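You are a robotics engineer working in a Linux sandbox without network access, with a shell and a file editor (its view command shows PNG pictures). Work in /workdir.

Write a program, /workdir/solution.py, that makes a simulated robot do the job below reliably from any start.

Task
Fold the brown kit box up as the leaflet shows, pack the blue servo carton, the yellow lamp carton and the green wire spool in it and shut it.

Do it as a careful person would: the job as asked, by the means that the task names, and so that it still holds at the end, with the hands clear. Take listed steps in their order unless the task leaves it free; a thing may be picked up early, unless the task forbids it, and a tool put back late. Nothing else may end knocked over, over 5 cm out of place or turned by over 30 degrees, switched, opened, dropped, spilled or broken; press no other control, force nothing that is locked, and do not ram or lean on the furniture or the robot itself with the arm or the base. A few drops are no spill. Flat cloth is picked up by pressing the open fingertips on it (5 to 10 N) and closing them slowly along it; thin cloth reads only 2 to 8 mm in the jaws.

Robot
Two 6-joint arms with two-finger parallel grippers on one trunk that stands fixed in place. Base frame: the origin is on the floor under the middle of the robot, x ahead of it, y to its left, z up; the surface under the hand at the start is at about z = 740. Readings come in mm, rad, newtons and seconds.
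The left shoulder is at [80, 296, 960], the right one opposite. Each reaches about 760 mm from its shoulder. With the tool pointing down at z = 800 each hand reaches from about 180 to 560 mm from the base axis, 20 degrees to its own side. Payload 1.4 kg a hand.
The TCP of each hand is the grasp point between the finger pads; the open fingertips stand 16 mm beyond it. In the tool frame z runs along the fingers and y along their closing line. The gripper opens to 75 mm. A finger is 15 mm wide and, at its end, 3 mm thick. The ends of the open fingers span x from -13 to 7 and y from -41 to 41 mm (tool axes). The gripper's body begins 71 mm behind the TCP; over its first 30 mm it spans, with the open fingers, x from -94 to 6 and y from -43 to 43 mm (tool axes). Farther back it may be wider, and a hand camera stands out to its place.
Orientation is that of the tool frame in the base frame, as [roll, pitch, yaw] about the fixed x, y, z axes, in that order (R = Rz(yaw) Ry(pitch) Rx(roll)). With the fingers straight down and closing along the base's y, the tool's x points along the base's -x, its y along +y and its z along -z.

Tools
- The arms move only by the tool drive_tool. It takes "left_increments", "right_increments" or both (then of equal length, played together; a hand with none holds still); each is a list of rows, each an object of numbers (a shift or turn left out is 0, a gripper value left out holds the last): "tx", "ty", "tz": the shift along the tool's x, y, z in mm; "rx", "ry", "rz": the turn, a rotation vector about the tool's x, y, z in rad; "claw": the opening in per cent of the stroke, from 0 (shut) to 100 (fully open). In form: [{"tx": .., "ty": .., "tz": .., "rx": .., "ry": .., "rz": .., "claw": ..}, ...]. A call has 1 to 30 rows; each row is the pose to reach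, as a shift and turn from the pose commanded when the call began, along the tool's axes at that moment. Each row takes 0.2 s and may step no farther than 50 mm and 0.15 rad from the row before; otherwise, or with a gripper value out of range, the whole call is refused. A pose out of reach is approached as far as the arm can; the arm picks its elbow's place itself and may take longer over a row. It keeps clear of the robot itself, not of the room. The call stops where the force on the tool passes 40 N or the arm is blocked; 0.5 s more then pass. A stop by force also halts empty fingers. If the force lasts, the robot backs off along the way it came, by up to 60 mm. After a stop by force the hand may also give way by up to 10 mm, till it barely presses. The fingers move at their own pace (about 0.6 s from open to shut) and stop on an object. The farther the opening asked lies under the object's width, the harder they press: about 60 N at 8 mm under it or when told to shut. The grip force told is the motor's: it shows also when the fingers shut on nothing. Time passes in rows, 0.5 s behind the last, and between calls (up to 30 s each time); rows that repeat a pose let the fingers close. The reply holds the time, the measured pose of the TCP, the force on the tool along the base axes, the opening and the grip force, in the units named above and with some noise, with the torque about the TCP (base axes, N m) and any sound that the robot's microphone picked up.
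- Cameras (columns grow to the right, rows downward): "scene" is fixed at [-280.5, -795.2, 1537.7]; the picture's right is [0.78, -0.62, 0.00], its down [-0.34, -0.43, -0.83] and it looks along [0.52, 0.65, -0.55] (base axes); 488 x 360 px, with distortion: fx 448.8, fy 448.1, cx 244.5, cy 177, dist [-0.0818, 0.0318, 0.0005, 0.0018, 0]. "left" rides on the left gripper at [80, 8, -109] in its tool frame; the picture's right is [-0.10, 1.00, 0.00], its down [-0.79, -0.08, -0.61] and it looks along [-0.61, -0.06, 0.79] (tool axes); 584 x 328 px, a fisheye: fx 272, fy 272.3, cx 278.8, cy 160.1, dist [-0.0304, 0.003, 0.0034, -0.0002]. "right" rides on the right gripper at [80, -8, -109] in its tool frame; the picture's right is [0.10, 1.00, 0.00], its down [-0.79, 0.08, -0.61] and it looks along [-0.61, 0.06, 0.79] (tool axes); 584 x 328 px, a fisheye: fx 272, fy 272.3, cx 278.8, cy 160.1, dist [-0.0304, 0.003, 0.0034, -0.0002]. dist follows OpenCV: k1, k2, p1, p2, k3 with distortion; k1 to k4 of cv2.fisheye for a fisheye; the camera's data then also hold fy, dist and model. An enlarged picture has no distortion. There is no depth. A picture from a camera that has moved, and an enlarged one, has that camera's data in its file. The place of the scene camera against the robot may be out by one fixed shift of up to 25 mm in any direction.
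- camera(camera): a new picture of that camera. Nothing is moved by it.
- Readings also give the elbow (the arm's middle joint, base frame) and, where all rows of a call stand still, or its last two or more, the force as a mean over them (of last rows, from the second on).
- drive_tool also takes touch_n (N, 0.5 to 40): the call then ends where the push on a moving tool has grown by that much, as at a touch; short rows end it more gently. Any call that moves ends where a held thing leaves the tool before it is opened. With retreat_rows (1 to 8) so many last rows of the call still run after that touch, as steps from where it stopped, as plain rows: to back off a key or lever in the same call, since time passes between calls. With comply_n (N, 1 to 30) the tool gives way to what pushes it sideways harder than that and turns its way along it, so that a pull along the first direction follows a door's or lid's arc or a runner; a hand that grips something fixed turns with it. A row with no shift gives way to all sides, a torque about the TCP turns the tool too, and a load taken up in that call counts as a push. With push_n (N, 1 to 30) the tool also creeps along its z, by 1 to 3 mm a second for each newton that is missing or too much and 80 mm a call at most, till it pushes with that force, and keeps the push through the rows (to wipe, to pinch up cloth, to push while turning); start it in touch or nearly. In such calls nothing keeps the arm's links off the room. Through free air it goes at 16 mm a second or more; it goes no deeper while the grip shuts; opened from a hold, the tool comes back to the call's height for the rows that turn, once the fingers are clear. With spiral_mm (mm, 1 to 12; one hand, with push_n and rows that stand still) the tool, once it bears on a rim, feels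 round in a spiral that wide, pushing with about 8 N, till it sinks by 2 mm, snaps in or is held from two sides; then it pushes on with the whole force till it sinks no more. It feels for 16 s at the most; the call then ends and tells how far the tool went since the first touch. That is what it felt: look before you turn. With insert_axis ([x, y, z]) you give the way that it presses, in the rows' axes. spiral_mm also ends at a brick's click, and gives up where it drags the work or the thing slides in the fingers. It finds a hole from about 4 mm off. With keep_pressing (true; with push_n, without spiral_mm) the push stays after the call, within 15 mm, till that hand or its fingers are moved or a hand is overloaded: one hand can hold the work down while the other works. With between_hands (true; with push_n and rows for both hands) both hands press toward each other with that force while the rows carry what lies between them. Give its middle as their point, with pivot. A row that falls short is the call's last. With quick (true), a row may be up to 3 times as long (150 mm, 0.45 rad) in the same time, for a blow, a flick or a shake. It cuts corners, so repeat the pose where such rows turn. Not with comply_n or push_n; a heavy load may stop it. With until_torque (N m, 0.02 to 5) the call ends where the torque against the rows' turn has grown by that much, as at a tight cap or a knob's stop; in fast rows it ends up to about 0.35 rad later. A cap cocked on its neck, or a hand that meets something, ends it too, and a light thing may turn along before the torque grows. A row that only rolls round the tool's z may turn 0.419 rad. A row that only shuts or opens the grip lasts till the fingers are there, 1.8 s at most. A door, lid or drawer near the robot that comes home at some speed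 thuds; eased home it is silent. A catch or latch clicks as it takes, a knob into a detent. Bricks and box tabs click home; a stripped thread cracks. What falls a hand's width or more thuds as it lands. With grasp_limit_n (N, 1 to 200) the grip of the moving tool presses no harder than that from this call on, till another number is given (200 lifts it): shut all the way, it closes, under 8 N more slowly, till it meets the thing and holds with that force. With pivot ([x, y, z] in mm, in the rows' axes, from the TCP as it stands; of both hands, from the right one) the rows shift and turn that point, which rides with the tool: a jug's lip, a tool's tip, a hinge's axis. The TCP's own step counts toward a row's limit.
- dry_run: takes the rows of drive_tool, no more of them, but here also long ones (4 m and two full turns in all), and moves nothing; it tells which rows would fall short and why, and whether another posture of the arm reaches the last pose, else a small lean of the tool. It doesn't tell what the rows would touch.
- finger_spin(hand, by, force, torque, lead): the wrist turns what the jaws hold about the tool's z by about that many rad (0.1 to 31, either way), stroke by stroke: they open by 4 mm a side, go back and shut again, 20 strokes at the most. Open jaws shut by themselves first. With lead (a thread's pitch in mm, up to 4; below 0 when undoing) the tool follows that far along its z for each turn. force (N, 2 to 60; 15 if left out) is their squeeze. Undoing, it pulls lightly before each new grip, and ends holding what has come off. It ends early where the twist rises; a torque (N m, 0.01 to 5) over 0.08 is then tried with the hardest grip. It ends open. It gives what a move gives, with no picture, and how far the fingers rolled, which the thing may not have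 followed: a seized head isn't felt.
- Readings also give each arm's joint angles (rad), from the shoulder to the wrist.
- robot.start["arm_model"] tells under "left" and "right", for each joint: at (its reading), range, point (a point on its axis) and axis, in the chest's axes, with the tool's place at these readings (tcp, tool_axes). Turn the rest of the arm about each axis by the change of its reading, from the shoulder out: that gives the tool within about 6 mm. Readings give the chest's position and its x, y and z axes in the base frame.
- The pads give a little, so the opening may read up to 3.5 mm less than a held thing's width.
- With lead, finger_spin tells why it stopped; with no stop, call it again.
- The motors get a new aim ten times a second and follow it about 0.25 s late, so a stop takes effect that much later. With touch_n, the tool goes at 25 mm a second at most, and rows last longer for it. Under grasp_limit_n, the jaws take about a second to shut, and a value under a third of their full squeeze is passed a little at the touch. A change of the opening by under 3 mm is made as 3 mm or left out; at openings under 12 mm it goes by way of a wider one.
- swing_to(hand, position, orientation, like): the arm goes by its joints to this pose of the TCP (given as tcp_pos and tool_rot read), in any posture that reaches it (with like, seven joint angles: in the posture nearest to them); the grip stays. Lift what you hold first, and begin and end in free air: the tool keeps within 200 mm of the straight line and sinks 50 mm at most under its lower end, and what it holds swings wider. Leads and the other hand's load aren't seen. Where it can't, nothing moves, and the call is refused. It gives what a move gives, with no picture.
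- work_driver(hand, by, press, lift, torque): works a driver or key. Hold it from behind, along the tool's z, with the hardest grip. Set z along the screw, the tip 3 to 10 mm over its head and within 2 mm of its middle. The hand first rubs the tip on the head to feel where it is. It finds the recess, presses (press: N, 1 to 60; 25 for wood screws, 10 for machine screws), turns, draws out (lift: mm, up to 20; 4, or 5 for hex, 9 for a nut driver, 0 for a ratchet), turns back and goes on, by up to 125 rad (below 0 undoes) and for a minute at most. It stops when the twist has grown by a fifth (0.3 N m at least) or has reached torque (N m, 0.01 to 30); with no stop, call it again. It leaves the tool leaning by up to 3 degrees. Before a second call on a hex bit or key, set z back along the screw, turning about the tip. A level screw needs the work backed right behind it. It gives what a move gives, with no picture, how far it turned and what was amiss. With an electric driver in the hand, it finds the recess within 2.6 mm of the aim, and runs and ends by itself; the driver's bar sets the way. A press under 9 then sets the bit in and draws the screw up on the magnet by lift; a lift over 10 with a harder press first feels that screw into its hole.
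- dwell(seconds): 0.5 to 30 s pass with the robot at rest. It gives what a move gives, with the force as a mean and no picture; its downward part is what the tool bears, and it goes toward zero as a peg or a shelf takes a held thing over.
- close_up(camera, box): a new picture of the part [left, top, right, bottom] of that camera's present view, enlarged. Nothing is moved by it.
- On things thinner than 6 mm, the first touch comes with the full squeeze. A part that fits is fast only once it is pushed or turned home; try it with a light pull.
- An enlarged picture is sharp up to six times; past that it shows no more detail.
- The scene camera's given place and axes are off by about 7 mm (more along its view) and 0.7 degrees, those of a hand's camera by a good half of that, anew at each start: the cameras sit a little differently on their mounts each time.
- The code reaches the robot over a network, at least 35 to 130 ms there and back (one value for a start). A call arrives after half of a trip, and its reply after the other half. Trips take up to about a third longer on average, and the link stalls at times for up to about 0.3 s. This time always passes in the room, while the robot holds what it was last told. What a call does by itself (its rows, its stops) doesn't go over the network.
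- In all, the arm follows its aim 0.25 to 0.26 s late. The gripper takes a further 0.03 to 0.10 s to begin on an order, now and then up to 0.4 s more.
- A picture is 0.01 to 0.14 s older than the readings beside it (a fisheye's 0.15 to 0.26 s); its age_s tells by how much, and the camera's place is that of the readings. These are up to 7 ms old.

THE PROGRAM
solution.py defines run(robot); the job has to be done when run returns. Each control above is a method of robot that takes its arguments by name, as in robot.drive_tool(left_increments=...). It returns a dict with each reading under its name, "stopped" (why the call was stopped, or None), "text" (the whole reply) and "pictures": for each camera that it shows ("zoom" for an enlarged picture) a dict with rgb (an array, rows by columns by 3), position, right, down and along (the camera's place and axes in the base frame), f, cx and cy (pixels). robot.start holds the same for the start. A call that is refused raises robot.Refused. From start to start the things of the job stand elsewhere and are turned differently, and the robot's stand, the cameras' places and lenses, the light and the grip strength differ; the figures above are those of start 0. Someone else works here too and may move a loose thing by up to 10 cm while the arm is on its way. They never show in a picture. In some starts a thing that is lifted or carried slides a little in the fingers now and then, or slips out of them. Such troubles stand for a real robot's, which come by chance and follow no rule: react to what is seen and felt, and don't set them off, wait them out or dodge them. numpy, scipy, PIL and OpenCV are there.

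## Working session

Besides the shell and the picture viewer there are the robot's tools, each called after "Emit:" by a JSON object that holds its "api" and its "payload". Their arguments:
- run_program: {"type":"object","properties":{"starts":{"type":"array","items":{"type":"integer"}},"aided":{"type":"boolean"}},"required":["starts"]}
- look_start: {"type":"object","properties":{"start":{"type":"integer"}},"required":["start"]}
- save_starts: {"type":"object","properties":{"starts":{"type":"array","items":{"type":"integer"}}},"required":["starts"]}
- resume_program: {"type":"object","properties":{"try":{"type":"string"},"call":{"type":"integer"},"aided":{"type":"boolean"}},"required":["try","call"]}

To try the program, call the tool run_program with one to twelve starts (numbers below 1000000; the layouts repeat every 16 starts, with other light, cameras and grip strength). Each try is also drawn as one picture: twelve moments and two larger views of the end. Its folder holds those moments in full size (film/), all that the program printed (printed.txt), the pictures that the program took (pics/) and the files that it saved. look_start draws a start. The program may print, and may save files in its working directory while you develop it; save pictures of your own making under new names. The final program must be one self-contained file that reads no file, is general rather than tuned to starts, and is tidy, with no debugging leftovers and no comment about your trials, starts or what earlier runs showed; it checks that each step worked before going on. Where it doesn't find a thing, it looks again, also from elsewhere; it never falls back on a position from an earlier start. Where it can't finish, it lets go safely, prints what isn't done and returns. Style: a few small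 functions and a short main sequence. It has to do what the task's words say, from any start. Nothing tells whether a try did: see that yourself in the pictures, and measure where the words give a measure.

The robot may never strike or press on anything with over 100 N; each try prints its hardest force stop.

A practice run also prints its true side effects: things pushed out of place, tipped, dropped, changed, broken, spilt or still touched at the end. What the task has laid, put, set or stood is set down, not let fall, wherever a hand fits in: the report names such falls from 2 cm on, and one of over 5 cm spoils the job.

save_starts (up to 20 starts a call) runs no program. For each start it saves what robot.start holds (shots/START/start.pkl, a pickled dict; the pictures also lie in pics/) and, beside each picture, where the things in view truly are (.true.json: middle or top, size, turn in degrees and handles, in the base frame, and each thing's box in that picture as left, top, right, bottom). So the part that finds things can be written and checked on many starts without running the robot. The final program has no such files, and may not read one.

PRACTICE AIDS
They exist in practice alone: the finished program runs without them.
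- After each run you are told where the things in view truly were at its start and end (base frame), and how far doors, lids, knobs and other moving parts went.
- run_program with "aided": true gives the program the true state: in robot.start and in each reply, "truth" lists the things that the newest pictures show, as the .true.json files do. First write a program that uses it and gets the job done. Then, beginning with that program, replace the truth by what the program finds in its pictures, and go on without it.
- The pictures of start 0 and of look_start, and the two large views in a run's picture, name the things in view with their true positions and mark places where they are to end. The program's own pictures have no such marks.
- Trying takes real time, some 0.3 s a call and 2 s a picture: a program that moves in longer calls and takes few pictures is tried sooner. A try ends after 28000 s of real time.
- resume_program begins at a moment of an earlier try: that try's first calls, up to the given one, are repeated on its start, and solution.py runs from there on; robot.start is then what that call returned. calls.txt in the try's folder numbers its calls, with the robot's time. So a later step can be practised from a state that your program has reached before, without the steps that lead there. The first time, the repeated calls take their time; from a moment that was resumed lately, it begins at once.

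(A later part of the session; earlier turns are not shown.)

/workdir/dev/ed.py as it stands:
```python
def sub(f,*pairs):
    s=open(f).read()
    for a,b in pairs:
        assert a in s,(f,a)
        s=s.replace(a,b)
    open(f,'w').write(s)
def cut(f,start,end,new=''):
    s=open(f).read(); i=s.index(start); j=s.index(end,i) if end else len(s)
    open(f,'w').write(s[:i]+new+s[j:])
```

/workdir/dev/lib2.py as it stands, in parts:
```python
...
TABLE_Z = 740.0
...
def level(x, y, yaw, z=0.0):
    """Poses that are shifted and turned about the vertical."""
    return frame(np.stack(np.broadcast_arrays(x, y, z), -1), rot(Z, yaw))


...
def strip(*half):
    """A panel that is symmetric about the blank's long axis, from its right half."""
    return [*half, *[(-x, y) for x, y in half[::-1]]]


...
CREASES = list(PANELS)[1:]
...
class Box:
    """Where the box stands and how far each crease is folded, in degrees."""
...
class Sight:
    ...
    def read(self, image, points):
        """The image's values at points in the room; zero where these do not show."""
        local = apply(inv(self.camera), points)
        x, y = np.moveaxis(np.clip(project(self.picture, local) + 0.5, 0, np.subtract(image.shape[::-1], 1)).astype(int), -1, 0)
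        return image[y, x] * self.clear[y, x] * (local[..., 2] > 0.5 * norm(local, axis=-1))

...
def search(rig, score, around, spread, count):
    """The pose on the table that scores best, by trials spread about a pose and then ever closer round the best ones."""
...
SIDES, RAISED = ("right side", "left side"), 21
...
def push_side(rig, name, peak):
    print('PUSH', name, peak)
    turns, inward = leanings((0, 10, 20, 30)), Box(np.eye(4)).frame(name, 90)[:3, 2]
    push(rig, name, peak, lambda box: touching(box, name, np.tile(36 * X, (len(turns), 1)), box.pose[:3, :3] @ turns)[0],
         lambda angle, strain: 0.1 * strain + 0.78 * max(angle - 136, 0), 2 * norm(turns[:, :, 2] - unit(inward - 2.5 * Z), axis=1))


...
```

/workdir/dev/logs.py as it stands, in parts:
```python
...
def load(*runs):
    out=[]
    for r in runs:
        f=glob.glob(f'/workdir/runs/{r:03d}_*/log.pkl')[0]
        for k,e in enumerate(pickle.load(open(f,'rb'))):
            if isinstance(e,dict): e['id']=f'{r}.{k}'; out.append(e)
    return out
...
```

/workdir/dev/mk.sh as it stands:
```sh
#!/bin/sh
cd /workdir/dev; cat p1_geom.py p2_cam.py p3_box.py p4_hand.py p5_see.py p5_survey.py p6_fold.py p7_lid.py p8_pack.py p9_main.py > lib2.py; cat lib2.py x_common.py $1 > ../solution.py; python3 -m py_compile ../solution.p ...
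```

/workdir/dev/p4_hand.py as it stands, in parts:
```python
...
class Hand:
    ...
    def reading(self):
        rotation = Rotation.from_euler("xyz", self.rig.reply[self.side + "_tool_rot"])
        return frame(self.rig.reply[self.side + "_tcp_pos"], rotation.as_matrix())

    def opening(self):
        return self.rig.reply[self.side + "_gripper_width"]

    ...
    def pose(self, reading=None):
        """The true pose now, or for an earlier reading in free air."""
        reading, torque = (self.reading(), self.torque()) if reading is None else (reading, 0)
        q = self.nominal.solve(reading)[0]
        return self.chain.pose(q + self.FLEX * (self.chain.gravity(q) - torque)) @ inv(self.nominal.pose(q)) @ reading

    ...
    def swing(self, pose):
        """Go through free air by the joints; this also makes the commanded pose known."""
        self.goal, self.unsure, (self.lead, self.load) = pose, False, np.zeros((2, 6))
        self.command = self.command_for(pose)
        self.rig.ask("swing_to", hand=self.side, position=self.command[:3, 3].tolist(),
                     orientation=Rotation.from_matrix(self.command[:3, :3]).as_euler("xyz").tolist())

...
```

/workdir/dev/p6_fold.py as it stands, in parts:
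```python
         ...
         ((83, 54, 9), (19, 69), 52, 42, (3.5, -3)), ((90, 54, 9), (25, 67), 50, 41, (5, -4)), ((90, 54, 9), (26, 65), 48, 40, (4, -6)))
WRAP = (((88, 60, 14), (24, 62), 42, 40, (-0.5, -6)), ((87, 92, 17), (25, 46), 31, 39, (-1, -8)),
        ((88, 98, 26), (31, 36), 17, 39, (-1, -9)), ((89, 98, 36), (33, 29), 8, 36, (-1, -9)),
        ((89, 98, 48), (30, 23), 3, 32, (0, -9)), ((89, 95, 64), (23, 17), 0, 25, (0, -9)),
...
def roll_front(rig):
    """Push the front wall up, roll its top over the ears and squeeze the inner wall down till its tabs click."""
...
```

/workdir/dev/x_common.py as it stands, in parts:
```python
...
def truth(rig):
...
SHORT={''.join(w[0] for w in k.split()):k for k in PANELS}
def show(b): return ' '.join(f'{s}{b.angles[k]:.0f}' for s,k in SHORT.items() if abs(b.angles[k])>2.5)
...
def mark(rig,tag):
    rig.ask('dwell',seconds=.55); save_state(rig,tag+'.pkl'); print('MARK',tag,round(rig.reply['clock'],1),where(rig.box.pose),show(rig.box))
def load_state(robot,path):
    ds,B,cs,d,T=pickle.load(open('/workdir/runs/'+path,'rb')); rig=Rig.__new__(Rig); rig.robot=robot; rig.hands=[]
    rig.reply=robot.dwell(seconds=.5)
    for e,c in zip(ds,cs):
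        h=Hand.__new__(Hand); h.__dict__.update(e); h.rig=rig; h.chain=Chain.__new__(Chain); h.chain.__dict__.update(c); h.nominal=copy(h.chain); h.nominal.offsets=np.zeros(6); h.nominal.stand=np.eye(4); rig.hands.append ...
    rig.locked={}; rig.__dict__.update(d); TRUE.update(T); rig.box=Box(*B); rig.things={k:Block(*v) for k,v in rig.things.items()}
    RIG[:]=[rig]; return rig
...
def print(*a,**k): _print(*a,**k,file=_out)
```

```bash
cd /workdir/dev; grep -A14 -m1 "^ROLL" ../runs/068_start0/dev.txt | tail -8 | cut -c1-200; cat > an50.py <<'E'
import re,sys,glob
def rolls(run):
    txt=open(f'/workdir/runs/{run}/dev.txt').read()
    for m in re.finditer(r'^ROLL\n(.*?)(?=^(?:SEAT|TROUBLE|PUSH|ROLL|MARK|PRY))(.*)',txt,re.S|re.M): pass
    parts=txt.split('\nROLL\n')[1:]
    for p in parts:
        L=[];work='';end=''
        for l in p.split('\n'):
            if l.startswith(('SEAT','TROUBLE','PUSH','MARK','PRY')): end=l; break
            if l.startswith('  work'): work=l
            if 'lag[' in l: L.append(l)
        yield work,L,end
def vec(s): return [float(x) for x in s.split()]
if __name__=='__main__':
  for run in sys.argv[1:]:
    for work,L,end in rolls(run):
        if not L: continue
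        print(run,work[7:75],end[:30]); s=''; prev=None; rows=[]
        for l in L:
            f,e,lag,_=re.findall(r'\[([^\]]*)\]',l)[:4]; f=vec(f); e=vec(e); lag=vec(lag)
            g=lambda k,d='':(re.search(r'\b'+k+r'(-?\d+)',l) or [0,d])[1]
            t=f"{g('fw','0')}/{g('wt','~')}/{g('iw','0')}e{g('rfe')},{g('lfe')}({lag[1]:.0f},{lag[2]:.0f})"
            if prev==tuple(f): rows[-1]=t
            else: rows.append(t)
            prev=tuple(f)
        print('    ',' '.join(rows[3:]))
E
python an50.py 068_start{0,1,2,3,5,7,8,9,10,11,12,15}
```

```text
  plan (392,-41,179) -0.01 left way None
    see65 r t795 198/27 (395,-41,178) rs88 | true (399,-44,178) wt27 iw7 
  hold right [51.1 35.3  2.8] [-0.15, -0.08, -0.98]
    see66 l t802 116/38 (396,-43,178)  | true (399,-44,178) wt27 iw7 
  work left [[1.0, 0.0, -0.0], [-0.0, 0.67, -0.74], [1.0, -206.44, 26.88]]
     . [0. 0. 0.] [0. 0. 0.] lag[-4.2 -2.1  0.4] [-0.  -0.  -0.1]   wt27 iw7 l-0
     . [0. 0. 0.] [-0.3 -0.4  0.2] lag[-3.4 -1.7  0.4] [ 0.1 -0.2  0.1]   wt27 iw7 l-0
     . [0. 0. 0.] [-0.5 -0.7  0.3] lag[ 1.2 -0.5  1.3] [ 0.7  0.1 -0. ]   wt27 iw7 l-0
068_start0 left [[1.0, 0.0, -0.0], [-0.0, 0.67, -0.74], [1.0, -206.44, 26.88]] SEAT
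     39/66/17e,(-2,-6) 38/75/18e,(11,-1) 51/66/14e,(10,-7) 91/38/7e106,100(-12,-18) 92/38/7e120,108(-6,-17) 92/38/7e122,110(-6,-18) 78/85/18e101,100(-1,9) 80/90/18e104,102(-0,-1) 81/90/18e104,(6,-17) 85/58/62e104,(0,-28) 91/25/100e104,(-3,-30)
068_start1 left [[1.0, -0.0, -0.0], [-0.0, 0.67, -0.74], [1.0, -206.44, 26.88]] TROUBLE the card does not give
     56/50/8e,(0,-4) 70/56/9e,(-2,-3) 79/55/9e,(-3,-2) 86/54/9e,(-4,-2) 91/53/8e,96(-3,-1) 91/59/10e96,96(-2,1) 78/82/11e96,96(7,4) 88/90/11e108,107(-1,-2) 88/90/12e107,107(5,-19) 88/89/14e107,106(-3,-30) 88/87/17e106,106(-4,-33)
068_start1 left [[1.0, -0.0, -0.0], [-0.0, 0.67, -0.74], [1.0, -206.44, 26.88]] SEAT
     51/56/13e,(4,2) 64/69/15e,(3,4) 74/68/16e,(1,5) 80/66/15e,(-3,3) 84/66/16e,(1,4) 85/70/17e91,(0,4) 78/77/18e,(7,3) 88/89/21e96,96(2,2) 91/98/34e93,93(1,3) 90/98/57e92,(1,-2) 89/85/78e,(1,-6)
068_start2 left [[1.0, 0.05, -0.05], [-0.07, 0.67, -0.74], [-4.87, -206.69, 27. PUSH right front ear
     56/46/8e,82(-1,-5) 70/51/9e,86(-0,-1) 82/49/10e,88(-4,-0) 91/46/9e,96(-6,0) 91/52/9e100,98(-2,1) 91/54/11e100,98(-2,1) 90/50/8e,96(7,0) 91/62/12e103,99(7,-9) 91/69/21e102,99(13,-23) 91/82/19e102,99(3,-31) 91/92/19e98,96(-1,-31)
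068_start2 left [[0.96, 0.18, -0.2], [-0.28, 0.64, -0.71], [-1.36, -207.13, 27. MARK pried 1138.5 (412,-89,157
     0/~/0e,89(2,4) 61/66/0e,89(4,6) 70/66/0e,89(0,6) 73/65/0e,89(-2,3) 82/63/0e,(-1,4) 83/63/23e,(-0,4) 77/66/23e,88(8,2) 88/62/29e,102(0,-7) 91/64/30e108,106(4,-22) 91/63/36e107,105(-5,-33) 91/66/36e104,104(-4,-36)
068_start2 left [[1.0, -0.0, -0.0], [-0.0, 0.67, -0.74], [-14.0, -206.44, 26.88 SEAT
     0/~/0e90,90(2,4) 62/65/0e90,90(2,6) 68/66/0e90,90(1,5) 72/64/0e90,90(-0,2) 81/62/0e90,90(-0,3) 80/72/0e90,90(1,6) 69/78/24e90,89(9,4) 81/81/27e102,101(2,-2) 84/80/31e103,102(1,-15) 91/49/81e102,102(-5,-22) 89/84/81e90,90(0,0)
068_start3 left [[1.0, 0.05, -0.05], [-0.07, 0.67, -0.74], [-4.87, -206.69, 27. TROUBLE the card does not give
     38/72/10e,(0,-4) 38/95/10e,(4,7) 46/98/8e,(4,8) 67/87/6e,(1,6) 91/64/0e98,96(-4,2) 90/65/0e98,(-3,2) 78/82/0e,(5,2) 88/88/6e108,102(-2,-4) 91/89/8e111,104(1,-19) 91/87/12e110,104(-7,-31) 91/86/15e110,104(-8,-33)
068_start5 left [[1.0, 0.0, -0.0], [-0.0, 0.67, -0.74], [-14.0, -206.44, 26.88] SEAT
     57/42/16e,(-3,-7) 64/50/19e,(-1,-4) 74/52/20e,(-3,-2) 80/49/18e,(-2,-2) 91/48/17e,97(-3,1) 91/54/19e,96(-2,4) 76/76/19e,94(8,5) 88/83/20e108,102(-1,-0) 88/84/20e107,102(5,-16) 89/82/25e106,102(-4,-26) 91/62/58e104,95(-3,-29)
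068_start7 left [[1.0, -0.0, -0.0], [-0.0, 0.67, -0.74], [1.0, -206.44, 26.88]] SEAT
     54/47/10e,(2,-1) 70/49/10e,(0,-1) 78/48/10e,(-1,-1) 88/44/9e,(-4,-0) 91/49/9e,(-2,0) 91/51/10e,(-1,0) 88/53/10e,(2,-2) 89/97/14e,(4,3) 90/98/45e91,(3,11) 90/97/56e91,(-0,2) 90/83/81e91,(0,-2)
068_start8 left [[1.0, 0.0, -0.0], [-0.0, 0.67, -0.74], [1.0, -206.44, 26.88]] SEAT
     33/64/22e,(0,-5) 33/74/22e,(11,-0) 34/79/20e,(18,4) 44/74/19e,(20,-0) 92/41/10e103,112(-8,-17) 92/41/10e104,112(-7,-17) 79/78/22e,(-3,7) 82/88/24e96,(-2,2) 83/87/28e97,(3,-14) 90/97/61e90,90(-3,9) 89/79/89e90,90(-2,5)
068_start9 left [[1.0, -0.0, -0.0], [-0.0, 0.67, -0.74], [1.0, -206.44, 26.88]] TROUBLE the card does not give
     56/46/9e,(0,-5) 70/50/10e,(-1,-3) 81/50/11e,(-4,-2) 90/46/10e,(-6,-2) 91/50/10e,(-3,-1) 91/56/12e,(-2,1) 72/86/13e,(12,5) 85/90/13e109,105(2,-2) 85/90/13e108,105(6,-18) 86/89/15e108,105(-2,-30) 86/87/18e108,105(-4,-33)
068_start9 left [[1.0, 0.0, -0.0], [-0.0, 0.67, -0.74], [-14.0, -206.44, 26.88] TROUBLE the card does not give
     52/52/12e91,93(2,2) 63/65/14e91,93(2,4) 72/66/14e91,93(0,5) 78/65/14e91,93(-3,4) 80/66/15e91,93(-1,3) 80/74/16e91,93(-1,6) 68/84/18e90,93(10,5) 80/88/20e103,102(1,-1) 82/88/21e104,103(5,-18) 82/81/31e104,103(-3,-28)
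068_start9 left [[0.99, 0.09, -0.1], [-0.14, 0.66, -0.74], [-3.71, -206.89, 27. PUSH left back ear
     0/52/16e,(4,2) 62/63/18e,(4,5) 72/62/18e,(0,4) 79/62/18e,(-3,2) 83/60/18e,(-2,2) 83/72/20e,(0,7) 70/77/22e,(10,4) 83/85/24e104,(3,-1) 84/84/25e104,(9,-18) 84/80/32e103,(-3,-28) 87/61/61e102,(-4,-31)
068_start9 left [[0.99, -0.09, 0.1], [0.14, 0.66, -0.74], [-9.3, -207.08, 27.59 SEAT
     0/~/0e87,(2,5) 0/~/0e87,(3,8) 0/~/0e88,(2,7) 68/~/0e100,(2,4) 80/43/61e107,(0,2) 79/43/61e94,(2,5) 67/~/0e91,(8,6) 74/51/71e96,95(5,1) 84/40/89e97,94(1,-6) 89/61/101e90,(-0,14) 89/66/104e90,(0,0)
068_start10 left [[1.0, -0.0, -0.0], [-0.0, 0.67, -0.74], [1.0, -206.44, 26.88]] SEAT
     59/45/8e,(-1,-4) 75/46/9e,(-2,-2) 82/47/9e,(-2,-1) 91/44/8e,(-3,0) 91/52/9e102,(-0,2) 91/57/11e102,(-0,3) 88/58/11e,(0,-2) 88/94/13e,(3,1) 90/98/48e,92(0,24) 89/88/74e90,90(0,0) 89/79/89e90,90(-5,8)
068_start11 left [[1.0, -0.0, -0.0], [-0.0, 0.67, -0.74], [16.0, -206.44, 26.88] MARK pried 887.6 (405,-152,183
     50/51/14e,(2,-2) 66/54/16e,(-2,-3) 73/54/16e,(-2,-2) 83/51/14e,(-4,-1) 91/47/13e,96(-5,-2) 90/52/14e,97(-4,-0) 76/73/17e,94(5,2) 85/71/17e,106(-0,-9) 92/71/19e116,114(-1,-22) 92/71/20e115,115(-8,-33) 91/75/14e113,115(-8,-37)
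068_start11 left [[1.0, 0.05, -0.05], [-0.07, 0.67, -0.74], [-4.87, -206.69, 27. PUSH left back ear
     59/46/7e,96(4,3) 74/52/7e,96(3,4) 84/52/7e,100(2,5) 89/53/8e,110(-0,4) 91/54/8e98,114(-1,2) 91/55/9e,116(-1,1) 84/64/10e,112(3,-0) 91/63/10e,126(1,-11) 98/63/9e135,139(-2,-24) 100/64/9e145,144(-13,-36) 99/64/9e145,144(-20,-40)
068_start11 left [[1.0, 0.05, -0.05], [-0.07, 0.67, -0.74], [-19.87, -206.69, 27 SEAT
     0/47/7e,(4,3) 76/54/7e,(3,6) 85/54/8e,(0,5) 89/54/8e,(-3,1) 91/57/9e,(-3,1) 89/64/10e,(-1,2) 79/80/13e92,(8,4) 90/84/15e103,104(-0,-2) 91/86/21e102,103(2,-13) 90/98/58e92,92(-1,6) 89/80/87e90,90(-0,3)
068_start12 left [[1.0, -0.0, -0.0], [-0.0, 0.67, -0.74], [1.0, -206.44, 26.88]] TROUBLE the card does not give
     60/45/8e92,87(-2,-5) 74/46/8e92,88(-2,-5) 82/48/9e92,89(-3,-3) 90/47/9e,90(-5,-2) 91/53/10e,91(-2,0) 90/58/11e,91(-2,1) 78/82/12e97,91(6,5) 81/93/13e100,92(5,-3) 83/92/14e102,94(9,-18) 84/90/19e101,94(0,-29) 85/79/36e100,94(-1,-32)
068_start12 left [[1.0, -0.0, -0.0], [-0.0, 0.67, -0.74], [1.0, -206.44, 26.88]] MARK pried 1256.9 (342,-145,17
     0/56/34e91,(3,4) 55/63/35e91,(2,6) 60/64/36e91,(1,5) 68/60/35e91,(3,4) 81/54/33e91,99(1,4) 83/53/35e91,101(1,3) 77/55/35e91,95(4,-0) 88/52/35e92,110(-3,-10) 93/52/37e123,116(0,-24) 92/52/40e123,116(-8,-35) 92/55/35e118,117(-7,-40)
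068_start12 left [[1.0, -0.0, -0.0], [-0.0, 0.67, -0.74], [1.0, -206.44, 26.88]] SEAT
     0/57/30e93,(1,4) 61/~/32e93,(2,7) 65/~/33e93,(2,4) 72/~/34e93,(3,4) 86/57/33e93,(0,3) 82/~/34e93,(3,7) 74/68/37e89,(8,6) 82/78/42e92,(5,3) 88/88/52e89,89(3,8) 89/96/60e90,90(2,0) 90/81/83e90,90(1,-4)
068_start15 left [[1.0, -0.05, 0.05], [0.07, 0.67, -0.74], [6.86, -206.78, 27.27 SEAT
     48/67/10e94,(-1,-3) 53/82/10e94,(3,4) 60/85/10e94,(2,5) 74/77/7e94,(3,4) 91/61/0e96,(0,2) 91/67/5e97,(0,3) 84/78/6e93,(3,2) 90/92/9e98,104(4,0) 90/89/16e98,103(1,-14) 90/97/59e,92(1,8) 90/80/85e,92(1,4)
```

```bash
cd /workdir/dev; cat call.sh; cat x28.py; for s in 1 2 3 9 11 12 0 8; do echo $s $(./call.sh 068_start$s | tr '\n' ' '); grep "^MARK" ../runs/068_start$s/dev.txt | cut -d' ' -f2,3 | tr '\n' ' '; echo; done
```

```text
#!/bin/sh
# call.sh RUN_startK : call numbers of the marks
d=/workdir/runs/$1; grep MARK $d/dev.txt | while read a tag t r; do echo -n "$tag=$(awk -v t=$t '($2-t)^2<0.03{print $1}' $d/calls.txt | head -1)@$t "; done; echo
def variant():
    p='/workdir/dev/counter'; n=int(open(p).read()); open(p,'w').write(str(n+1)); return n
def trace(h,tag):
    t=truth(h.rig); a=t.angles; T=inv(h.rig.box.pose)@h.pose(); s=np.sign(T[1,1]); tip=apply(T,(-1,s*h.opening()/2,16))+(0,81.5,0)
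    if a['front wall']>75: print('  F',f"t{h.rig.reply['clock']:.0f} w{h.opening():.0f}",' '.join(f'{s}{a[SHORT[s]]:.0f}' for s in('fw','wt','iw','rfe','lfe')),f"s{a['right side']:.1f}",tip.round(),tag[:22],'STOP'*bool(h.rig.reply['stopped']))
def main(robot):
    global WRAP
    v=variant(); print('variant',v)
    rig=load_state(robot,'059_start3/pried.pkl')
    if v in (0,2): slide(rig,np.array((400,-50,188.)))
    if v in (1,2): WRAP=(((90,60,10),(24,60),42,37,(1,-8)),*[((90,74,12),(23,53),38,35,(2,-14))]*7,)+WRAP[1:]
    roll_front(rig); print('after roll',show(truth(rig)))
1 surveyed=53@94.0 sides=180@388.9 pried=376@785.7 pried=434@922.3 front=490@1009.3 raised=539@1108.6 wings=655@1408.8 end=773@1669.1
surveyed 94.0 sides 388.9 pried 785.7 pried 922.3 front 1009.3 raised 1108.6 wings 1408.8 end 1669.1 
2 surveyed=53@95.2 sides=183@409.3 pried=380@812.6 pried=459@1057.8 pried=512@1138.5 pried=535@1225.1 front=594@1314.3 raised=643@1414.3 wings=754@1709.2 packed=821@1860.7 end=870@1939.5
surveyed 95.2 sides 409.3 pried 812.6 pried 1057.8 pried 1138.5 pried 1225.1 front 1314.3 raised 1414.3 wings 1709.2 packed 1860.7 end 1939.5 
3 surveyed=57@97.3 sides=168@339.7 pried=384@787.6 end=576@1817.8
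surveyed 97.3 sides 339.7 pried 787.6 end 1817.8 
9 surveyed=53@93.2 sides=225@512.5 pried=448@947.5 pried=497@1039.8 pried=604@1282.0 pried=706@1479.7 front=782@1642.1 raised=834@1747.4 wings=946@2034.7 end=1020@2192.1
surveyed 93.2 sides 512.5 pried 947.5 pried 1039.8 pried 1282.0 pried 1479.7 front 1642.1 raised 1747.4 wings 2034.7 end 2192.1 
11 surveyed=53@99.5 sides=179@399.4 pried=364@789.9 pried=419@887.6 pried=623@1272.9 front=692@1415.3 raised=741@1515.5 wings=852@1800.6 end=947@1997.2
surveyed 99.5 sides 399.4 pried 789.9 pried 887.6 pried 1272.9 front 1415.3 raised 1515.5 wings 1800.6 end 1997.2 
12 surveyed=54@93.4 sides=193@411.8 pried=392@854.8 pried=511@1095.6 pried=580@1256.9 front=639@1355.3 end=706@1496.7
surveyed 93.4 sides 411.8 pried 854.8 pried 1095.6 pried 1256.9 front 1355.3 end 1496.7 
0 surveyed=54@95.4 sides=170@351.4 pried=353@724.9 front=422@878.4 raised=473@992.6 wings=572@1209.0 end=666@1369.3
surveyed 95.4 sides 351.4 pried 724.9 front 878.4 raised 992.6 wings 1209.0 end 1369.3 
8 surveyed=53@92.7 sides=177@366.8 pried=418@861.7 front=487@1010.5 raised=535@1106.9 wings=676@1460.7 packed=728@1571.0 end=801@1698.3
surveyed 92.7 sides 366.8 pried 861.7 front 1010.5 raised 1106.9 wings 1460.7 packed 1571.0 end 1698.3 
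```

```bash
cd /workdir/dev; cat >> x_common.py <<'E'
def resumed(robot,runs='06[8-9]*'):
    """the state at the mark whose time is that of robot.start"""
    import glob,re
    now=robot.start['clock']; p0=robot.start['left_tcp_pos']
    hits=[(abs(float(l.split()[2])-now),f,l) for f in glob.glob(f'/workdir/runs/{runs}/dev.txt') for l in open(f) if l.startswith('MARK')]
    _,f,l=min(hits); tag=l.split()[1]; run=f.split('/')[-2]; print('resumed',run,l.strip())
    rig=load_state(robot,f'{run}/{tag}.pkl')
    if [m for m in open(f) if m.startswith('MARK '+tag)][-1]!=l:
        x,y,a=eval(l.split()[3]); rig.box=Box(level(x,y,a,TABLE_Z),{SHORT[k]:float(v) for k,v in re.findall(r' ([a-z]+)(-?\d+)',l.split(')')[1])}); rig.locked={}; rig.clicks=0; TRUE.clear()
        rig.doubt=dict.fromkeys(CREASES,3.)
        for h in rig.hands:
            h.command,h.load,h.unsure=h.reading(),np.zeros(6),True; h.goal,h.width=h.pose(),h.opening(); h.swing(h.goal)
    return rig
def variant():
    return int(open('/workdir/dev/counter').read())
E
python - <<'E'
from ed import *
sub('p6_fold.py',("""WRAP = (((88, 60, 14), (24, 62), 42, 40, (-0.5, -6)), ((87, 92, 17), (25, 46), 31, 39, (-1, -8)),
        ((88, 98, 26), (31, 36), 17, 39, (-1, -9)),""","""WRAP = (((89, 64, 14), (29, 59), 42, 39, (2.5, -7)), ((89, 92, 17), (30, 46), 31, 38, (1.5, -8)),
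        ((89, 98, 26), (33, 36), 17, 37, (0, -9)),"""))
E
cat > x30.py <<'E'
def main(robot):
    rig=resumed(robot)
    roll_front(rig); print('MARK rolled',0,show(truth(rig)),rig.clicks)
E
./mk.sh x30.py
```

```text
(no output)
```

Emit:
{"api": "resume_program", "payload": {"try": "068_start1", "call": 376, "aided": true}}

```text
start 1: the program ran to its end; ended at 883 s after 55 calls; force stops 1, the hardest at 40 N; side effects: none; picture: runs/069_start1/film.png
truly, at the start (base frame, mm): brown kit box middle [490.0, -44.0, 741.0], turned 172.0 degrees; blue servo carton middle [516.0, 226.0, 751.0], turned -73.0 degrees; brown kit box inside top [489.0, -46.0, 743.0], turned 172.0 degrees; yellow lamp carton middle [592.0, 302.0, 750.0], turned 87.0 degrees; green wire spool middle [703.0, 174.0, 751.0], turned 74.0 degrees; brown kit box right back ear middle [360.0, -132.0, 741.0], turned to 0.0 degrees (shut 90.0, open 0.0); brown kit box right side middle [375.0, -27.0, 741.0], turned to 0.0 degrees (shut 90.0, open 0.0); brown kit box right lid wing middle [355.0, -236.0, 741.0], turned to 0.0 degrees (shut 90.0, open 0.0); brown kit box back wall middle [474.0, -149.0, 741.0], turned to -0.0 degrees (shut 90.0, open 0.0); brown kit box right front ear middle [391.0, 79.0, 741.0], turned to -0.0 degrees (shut 90.0, open 0.0); brown kit box lid middle [460.0, -248.0, 741.0], turned to 0.0 degrees (shut 90.0, open 0.0); brown kit box front wall middle [505.0, 60.0, 741.0], turned to -0.0 degrees (shut 90.0, open 0.0); folded orange t-shirt middle [41.0, 588.0, 771.0], turned 1.0 degrees; brown kit box wall top middle [509.0, 88.0, 741.0], turned to -0.0 degrees (shut 90.0, open 0.0); folded orange t-shirt middle [38.0, 580.0,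 750.0], turned -1.0 degrees; brown kit box inner wall middle [513.0, 114.0, 741.0], turned to 0.0 degrees (shut 90.0, open 0.0)
truly, at the end (base frame, mm): brown kit box middle [419.0, -42.0, 741.0], turned 148.0 degrees; blue servo carton middle [516.0, 226.0, 751.0], turned -73.0 degrees; brown kit box inside top [419.0, -43.0, 743.0], turned 148.0 degrees; yellow lamp carton middle [592.0, 302.0, 750.0], turned 87.0 degrees; green wire spool middle [703.0, 174.0, 751.0], turned 74.0 degrees; brown kit box inner wall middle [478.0, 52.0, 803.0], turned to 23.1 degrees (shut 90.0, open 0.0); brown kit box left back ear middle [433.0, -150.0, 769.0], turned to 75.4 degrees (shut 90.0, open 0.0); brown kit box wall top middle [482.0, 58.0, 778.0], turned to 43.1 degrees (shut 90.0, open 0.0); brown kit box left side middle [500.0, -92.0, 765.0], turned to 82.6 degrees (shut 90.0, open 0.0); brown kit box right front ear middle [406.0, 60.0, 768.0], turned to 88.6 degrees (shut 90.0, open 0.0); brown kit box front wall middle [472.0, 43.0, 758.0], turned to 42.6 degrees (shut 90.0, open 0.0); brown kit box left front ear middle [517.0, -10.0, 769.0], turned to 89.1 degrees (shut 90.0, open 0.0); brown kit box back wall middle [363.0, -131.0, 741.0], turned to 0.0 degrees (shut 90.0, open 0.0); brown kit box right back ear middle [323.0, -70.0, 768.0], turned to 96.5 degrees (shut 90.0, open 0.0); brown kit box right side middle [340.0, 8.0, 766.0], turned to 84.6 degrees (shut 90.0, open 0.0); brown kit box lid middle [310.0, -217.0, 741.0], turned to -0.0 degrees (shut 90.0, open 0.0)
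truly, parts that move: brown kit box right back ear turns from 90 (shut) to 0 (open) degrees: 0 at the start, -21.3 to 165.2 on the way, 96.5 at the end; brown kit box right side turns from 90 (shut) to 0 (open) degrees: 0 at the start, 0 to 143.9 on the way, 84.6 at the end; brown kit box right lid wing turns from 90 (shut) to 0 (open) degrees: 0 at the start, 0 to 0.1 on the way, 0.1 at the end; brown kit box back wall turns from 90 (shut) to 0 (open) degrees: -0 at the start, -0.3 to 0.2 on the way, 0 at the end; brown kit box right front ear turns from 90 (shut) to 0 (open) degrees: -0 at the start, -21.3 to 162.3 on the way, 88.6 at the end; brown kit box lid turns from 90 (shut) to 0 (open) degrees: 0 at the start, -0.3 to 0.3 on the way, -0 at the end; brown kit box front wall turns from 90 (shut) to 0 (open) degrees: -0 at the start, -0.2 to 92.7 on the way, 42.6 at the end; brown kit box wall top turns from 90 (shut) to 0 (open) degrees: -0 at the start, -0 to 83.4 on the way, 43.1 at the end
```

```bash
cd /workdir/dev; python an50.py $(ls ../runs | tail -1); tail -5 ../runs/$(ls ../runs | tail -1)/dev.txt | cut -c1-200
```

```text
069_start1 left [[0.96, 0.18, -0.2], [-0.28, 0.64, -0.71], [-1.36, -207.13, 27. MARK rolled 0 fw43 wt43 iw23 r
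     54/52/8e,(-1,-6) 62/65/11e,(0,-2) 73/66/11e,(-4,0) 78/65/10e,(-2,-1) 91/56/8e103,104(-4,-0) 92/57/9e105,104(-2,-1) 92/58/10e115,106(0,-5) 93/58/14e122,108(2,-13) 93/59/20e120,109(2,-21) 92/59/24e118,109(3,-27) 92/59/30e114,109(-5,-37) 92/62/26e111,110(-5,-40)
    see4 l t869 200/35 (419,-42,148) fw43 wt51 iw15 rfe89 | true (419,-42,148) wt43 iw23 lbe75 | amiss lbe
  apart [226.4 436.4 447.8 605.  561.6]
    see5 l t878 163/52 (418,-42,148)  | true (419,-42,148) wt43 iw23 lbe75 | amiss b
MARK rolled 0 fw43 wt43 iw23 rs85 rfe89 rbe96 ls83 lfe89 lbe75 0
MARK end 882.9 (418,-42,148) fw42 wt52 iw15 rs86 rfe88 rbe97 ls83 lfe88 lbe91
```

```bash
cd /workdir/dev; cat > an51.py <<'E'
import re,sys,pickle
import numpy as np
for s in (0,1,2,3,5,7,8,9,10,11,12,15):
    run=f'068_start{s}'; txt=open(f'/workdir/runs/{run}/dev.txt').read(); L=pickle.load(open(f'/workdir/runs/{run}/log.pkl','rb'))
    o=f'{s}: '
    for m in re.finditer(r'PUSH (\w)\w+ side 147\n(?:(?!PUSH).*\n)*?.*held(.*)\n(?:.*\n)*?\s+see(\d+)',txt):
        k=m[1]+'s'; a=re.search(r'\b'+k+r'(\d+)',m[2]); e=re.search(r'\b'+m[1]+r'fe(-?\d+)',m[2]); t=L[int(m[3])]['true'][1]; w={'r':'right','l':'left'}[m[1]]
        o+=f"{k}{a and a[1]}(e{e and e[1]})>{t[w+' side']:.1f}(e{t[w+' front ear']:.0f}) "
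    o+=' | '
    for m in re.finditer(r'ROLL\n(?:(?!ROLL|PUSH).*\n)*?\s+see(\d+).*\n  work.*\n(?:.*\n)*?(SEAT|TROUBLE|PUSH|MARK)',txt):
        t=L[int(m[1])]['true'][1]; o+=f"[{t['right side']:.1f},{t['left side']:.1f} e{t['right front ear']:.0f},{t['left front ear']:.0f} {m[2][:4]}] "
    print(o)
E
python an51.py
```

```text
0: rs145(e-25)>85.0(e-10) ls142(e-17)>83.1(e-4)  | [85.6,83.5 e95,92 SEAT] 
1: rs144(e-21)>84.2(e-8) ls144(e-20)>84.3(e-7)  | [84.6,84.6 e95,90 TROU] [84.6,84.7 e88,89 SEAT] 
2: rs145(e-25)>85.0(e-10) ls144(e-22)>84.6(e-8)  | [85.5,85.0 e92,75 PUSH] [85.4,82.2 e89,89 MARK] [85.5,84.9 e90,90 SEAT] 
3: rs143(e-19)>83.7(e-6) ls146(e-27)>85.6(e-27)  | [84.1,86.1 e94,94 TROU] 
5: ls146(e-26)>85.3(e-11) rs144(e-22)>84.2(e-8)  | [84.0,85.6 e94,90 SEAT] 
7: rs145(e-24)>85.3(e-10) ls146(e-28)>85.6(e-12)  | [85.8,86.1 e94,91 SEAT] 
8: ls146(e-27)>85.7(e-11) rs143(e-20)>83.9(e-7)  | [84.3,86.0 e93,93 SEAT] 
9: rs145(e-25)>85.0(e-10) ls147(e-29)>86.4(e-13)  | [85.5,87.0 e93,94 TROU] [85.5,87.0 e91,93 TROU] [85.5,92.0 e93,94 PUSH] [82.5,86.8 e87,90 SEAT] 
10: rs147(e-28)>86.4(e-12) ls142(e-16)>83.1(e-16)  | [86.9,83.5 e94,96 SEAT] 
11: rs146(e-26)>85.4(e-11) ls146(e-28)>85.9(e-12)  | [85.9,82.4 e93,91 MARK] [85.9,68.6 e94,96 PUSH] [84.2,86.4 e94,96 SEAT] 
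12: ls147(e-28)>86.0(e-12) rs144(e-22)>84.1(e-8)  | [84.5,92.0 e92,81 TROU] [84.4,79.1 e91,89 MARK] [84.6,89.0 e93,94 SEAT] 
15: rs144(e-23)>84.6(e-9) ls146(e-28)>85.9(e-12)  | [85.0,86.0 e94,99 SEAT] 
```

```bash
cd /workdir/dev; cat > x31.py <<'E'
def main(robot):
    rig=resumed(robot)
    for name in SIDES: push_side(rig,name,156); print('after',show(truth(rig)))
    mark(rig,'sides2')
E
./mk.sh x31.py
```

```text
(no output)
```

Emit:
{"api": "resume_program", "payload": {"try": "068_start3", "call": 168, "aided": true}}

```text
start 3: the program ran to its end; ended at 450 s after 53 calls; force stops 0; side effects: none; picture: runs/070_start3/film.png
truly, at the start (base frame, mm): brown kit box middle [404.0, -113.0, 741.0], turned 167.0 degrees; blue servo carton middle [562.0, 172.0, 751.0], turned -151.0 degrees; brown kit box inside top [404.0, -115.0, 743.0], turned 167.0 degrees; yellow lamp carton middle [562.0, 286.0, 750.0], turned 54.0 degrees; green wire spool middle [420.0, 173.0, 751.0], turned -69.0 degrees; brown kit box right side middle [292.0, -87.0, 741.0], turned to 0.0 degrees (shut 90.0, open 0.0); brown kit box right front ear middle [317.0, 18.0, 741.0], turned to -0.0 degrees (shut 90.0, open 0.0); brown kit box front wall middle [429.0, -10.0, 741.0], turned to -0.0 degrees (shut 90.0, open 0.0); brown kit box right back ear middle [268.0, -189.0, 741.0], turned to 0.0 degrees (shut 90.0, open 0.0); brown kit box wall top middle [435.0, 16.0, 741.0], turned to -0.0 degrees (shut 90.0, open 0.0); brown kit box back wall middle [380.0, -216.0, 741.0], turned to -0.0 degrees (shut 90.0, open 0.0); brown kit box inner wall middle [441.0, 43.0, 741.0], turned to 0.0 degrees (shut 90.0, open 0.0); brown kit box left side middle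 [517.0, -140.0, 741.0], turned to 0.0 degrees (shut 90.0, open 0.0); brown kit box left front ear middle [542.0, -35.0, 741.0], turned to -0.0 degrees (shut 90.0, open 0.0); brown kit box right lid wing middle [254.0, -293.0, 741.0], turned to 0.0 degrees (shut 90.0, open 0.0); brown kit box left back ear middle [493.0, -242.0, 741.0], turned to 0.0 degrees (shut 90.0, open 0.0)
truly, at the end (base frame, mm): brown kit box middle [358.0, -94.0, 741.0], turned 154.0 degrees; blue servo carton middle [562.0, 172.0, 751.0], turned -151.0 degrees; brown kit box inside top [357.0, -96.0, 743.0], turned 154.0 degrees; yellow lamp carton middle [562.0, 286.0, 750.0], turned 54.0 degrees; green wire spool middle [420.0, 173.0, 751.0], turned -69.0 degrees; brown kit box left side middle [439.0, -133.0, 766.0], turned to 94.8 degrees (shut 90.0, open 0.0); brown kit box front wall middle [404.0, 1.0, 742.0], turned to 0.2 degrees (shut 90.0, open 0.0); brown kit box left front ear middle [500.0, -51.0, 767.0], turned to -41.4 degrees (shut 90.0, open 0.0); brown kit box right side middle [278.0, -55.0, 766.0], turned to 94.7 degrees (shut 90.0, open 0.0); brown kit box wall top middle [416.0, 26.0, 742.0], turned to 0.0 degrees (shut 90.0, open 0.0); brown kit box right front ear middle [304.0, 43.0, 767.0], turned to -41.9 degrees (shut 90.0, open 0.0); brown kit box inner wall middle [428.0, 50.0, 742.0], turned to -0.0 degrees (shut 90.0, open 0.0); brown kit box left back ear middle [412.0, -230.0, 767.0], turned to -41.4 degrees (shut 90.0, open 0.0); brown kit box back wall middle [312.0, -190.0, 742.0], turned to 0.1 degrees (shut 90.0, open 0.0); brown kit box right back ear middle [219.0, -136.0, 767.0], turned to -41.9 degrees (shut 90.0, open 0.0); brown kit box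 lid flap middle [227.0, -367.0, 742.0], turned to 0.0 degrees (shut 90.0, open 0.0)
truly, parts that move: brown kit box right side turns from 90 (shut) to 0 (open) degrees: 0 at the start, 0 to 160.1 on the way, 94.7 at the end; brown kit box right front ear turns from 90 (shut) to 0 (open) degrees: -0 at the start, -76.2 to -0 on the way, -41.9 at the end; brown kit box front wall turns from 90 (shut) to 0 (open) degrees: -0 at the start, -0 to 0.8 on the way, 0.2 at the end; brown kit box right back ear turns from 90 (shut) to 0 (open) degrees: 0 at the start, -76.1 to 0.1 on the way, -41.9 at the end; brown kit box wall top turns from 90 (shut) to 0 (open) degrees: -0 at the start, -0 to -0 on the way, 0 at the end; brown kit box back wall turns from 90 (shut) to 0 (open) degrees: -0 at the start, -0.1 to 0.6 on the way, 0.1 at the end; brown kit box inner wall turns from 90 (shut) to 0 (open) degrees: 0 at the start, 0 to 0 on the way, -0 at the end; brown kit box left side turns from 90 (shut) to 0 (open) degrees: 0 at the start, 0 to 159.8 on the way, 94.8 at the end
```

```bash
cd /workdir/dev; cut -c1-170 ../runs/$(ls ../runs | tail -1)/dev.txt
```

```text
resumed 068_start3 MARK sides 339.7 (355,-98,154) rs85 rfe-7 rbe-6 ls85 lfe-10
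PUSH right side 156
  plan (355,-98,154) 0.38 left way None
    see0 r t351 123/3 (354,-97,154) lbe-11 | true (358,-94,154)  
  hold right [-38.   58.8   2.5] [0.14, -0.09, -0.99]
    see1 l t360 145/6 (354,-98,153)  | true (358,-94,154)  
  work left [[0.47, -0.87, -0.17], [-0.34, 0.0, -0.94], [127.33, -0.87, 52.2]]
     . [0. 0. 0.] [0. 0. 0.] lag[-2.3  0.4  1.4] [-0. -0.  0.]   
     . [0. 0. 0.] [-0.1 -0.   0.1] lag[-0.8 -0.5 -0. ] [-0.1 -0.   0.1]   
     . [-1.9  0.  -0.5] [-0.2 -0.1  0. ] lag[ 3.  -0.7  2.4] [-0.2 -0.9  0.2]   rs105
     . [-7.1  0.  -9.8] [ 0.3 -0.1  0.9] lag[-0.9 -1.   2.5] [ 0.7 -1.2 -0.1]   rs142 rfe-16 rbe-16
     . [ -9.2   0.  -20.7] [ 0.4 -0.2  1.4] lag[-2.1 -1.2 -1.4] [ 1.9  0.2 -0.5]   rs150 rfe-36 rbe-36
     . held   rs160 rfe-76 rbe-76
    see2 l t382 171/26 (356,-98,154) rs92 | true (358,-94,154) rfe-42 rbe-42 | amiss rbe
after rs95 rfe-42 rbe-42 ls86 lfe-11 lbe-11
PUSH left side 156
  plan (356,-98,154) 0.52 right way None
    see3 l t389 108/24 (357,-99,153) rbe-10 | true (358,-94,154) rfe-42 rbe-42 
  hold left [47.  15.2  5. ] [-0.16, 0.09, -0.98]
    see4 r t397 139/18 (355,-99,154)  | true (358,-94,154) rfe-42 rbe-42 
  work right [[0.45, -0.84, 0.3], [0.3, -0.17, -0.94], [-119.99, 1.9, 55.72]]
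     . [0. 0. 0.] [0. 0. 0.] lag[ 0.1 -0.6  0. ] [-0.1  0.1  0. ]   rfe-42 rbe-42
     . [0. 0. 0.] [ 0.  -0.1 -0. ] lag[-1.9  0.1  0.4] [-0.1 -0.1 -0.1]   rfe-42 rbe-42
     . [ 1.9 -0.  -0.6] [-0.1 -0.   0.1] lag[-0.9 -2.3  4. ] [ 0.2 -0.8 -0.2]   rfe-42 rbe-42 ls108
     . [ 7.  -0.  -9.6] [-0.2  0.   0.7] lag[ 4.1 -1.6  3.8] [ 1.1 -1.3 -1.1]   rfe-42 rbe-42 ls145 lfe-23 lbe-23
     . [  9.1  -0.  -20.5] [0.1 0.  1.3] lag[ 6.8 -3.5  1. ] [ 1.6 -2.2 -1.8]   rfe-42 rbe-42 ls149 lfe-35 lbe-35
     . [  9.1  -0.  -20.5] [ 0.8 -0.6  1.1] lag[ 6.2 -4.2  2.2] [ 2.  -2.2 -2. ]   rfe-42 rbe-42 ls152 lfe-47 lbe-47
     . held   rfe-42 rbe-42 ls160 lfe-75 lbe-75
    see5 r t421 136/47 (358,-98,153) rbe-20 ls100 llw-2 | true (358,-94,154) rfe-42 rbe-42 ls95 lfe-41 lbe-41 | amiss rbe lbe
    see6 r t434 113/42 (354,-98,154) ls96 lbe-17 | true (358,-94,154) rfe-42 rbe-42 lfe-41 lbe-41 | amiss lfe lbe
    see7 l t446 174/36 (354,-100,153) rbe-1 ls96 lfe-40 lbe-42 | true (358,-94,154) rfe-42 rbe-42 
after rs95 rfe-42 rbe-42 ls95 lfe-41 lbe-41
MARK sides2 448.6 (354,-100,153) rs93 rfe-7 rbe-6 ls96 lfe-40 lbe-42
MARK end 449.8 (354,-100,153) rs93 rfe-7 rbe-6 ls96 lfe-40 lbe-42
```

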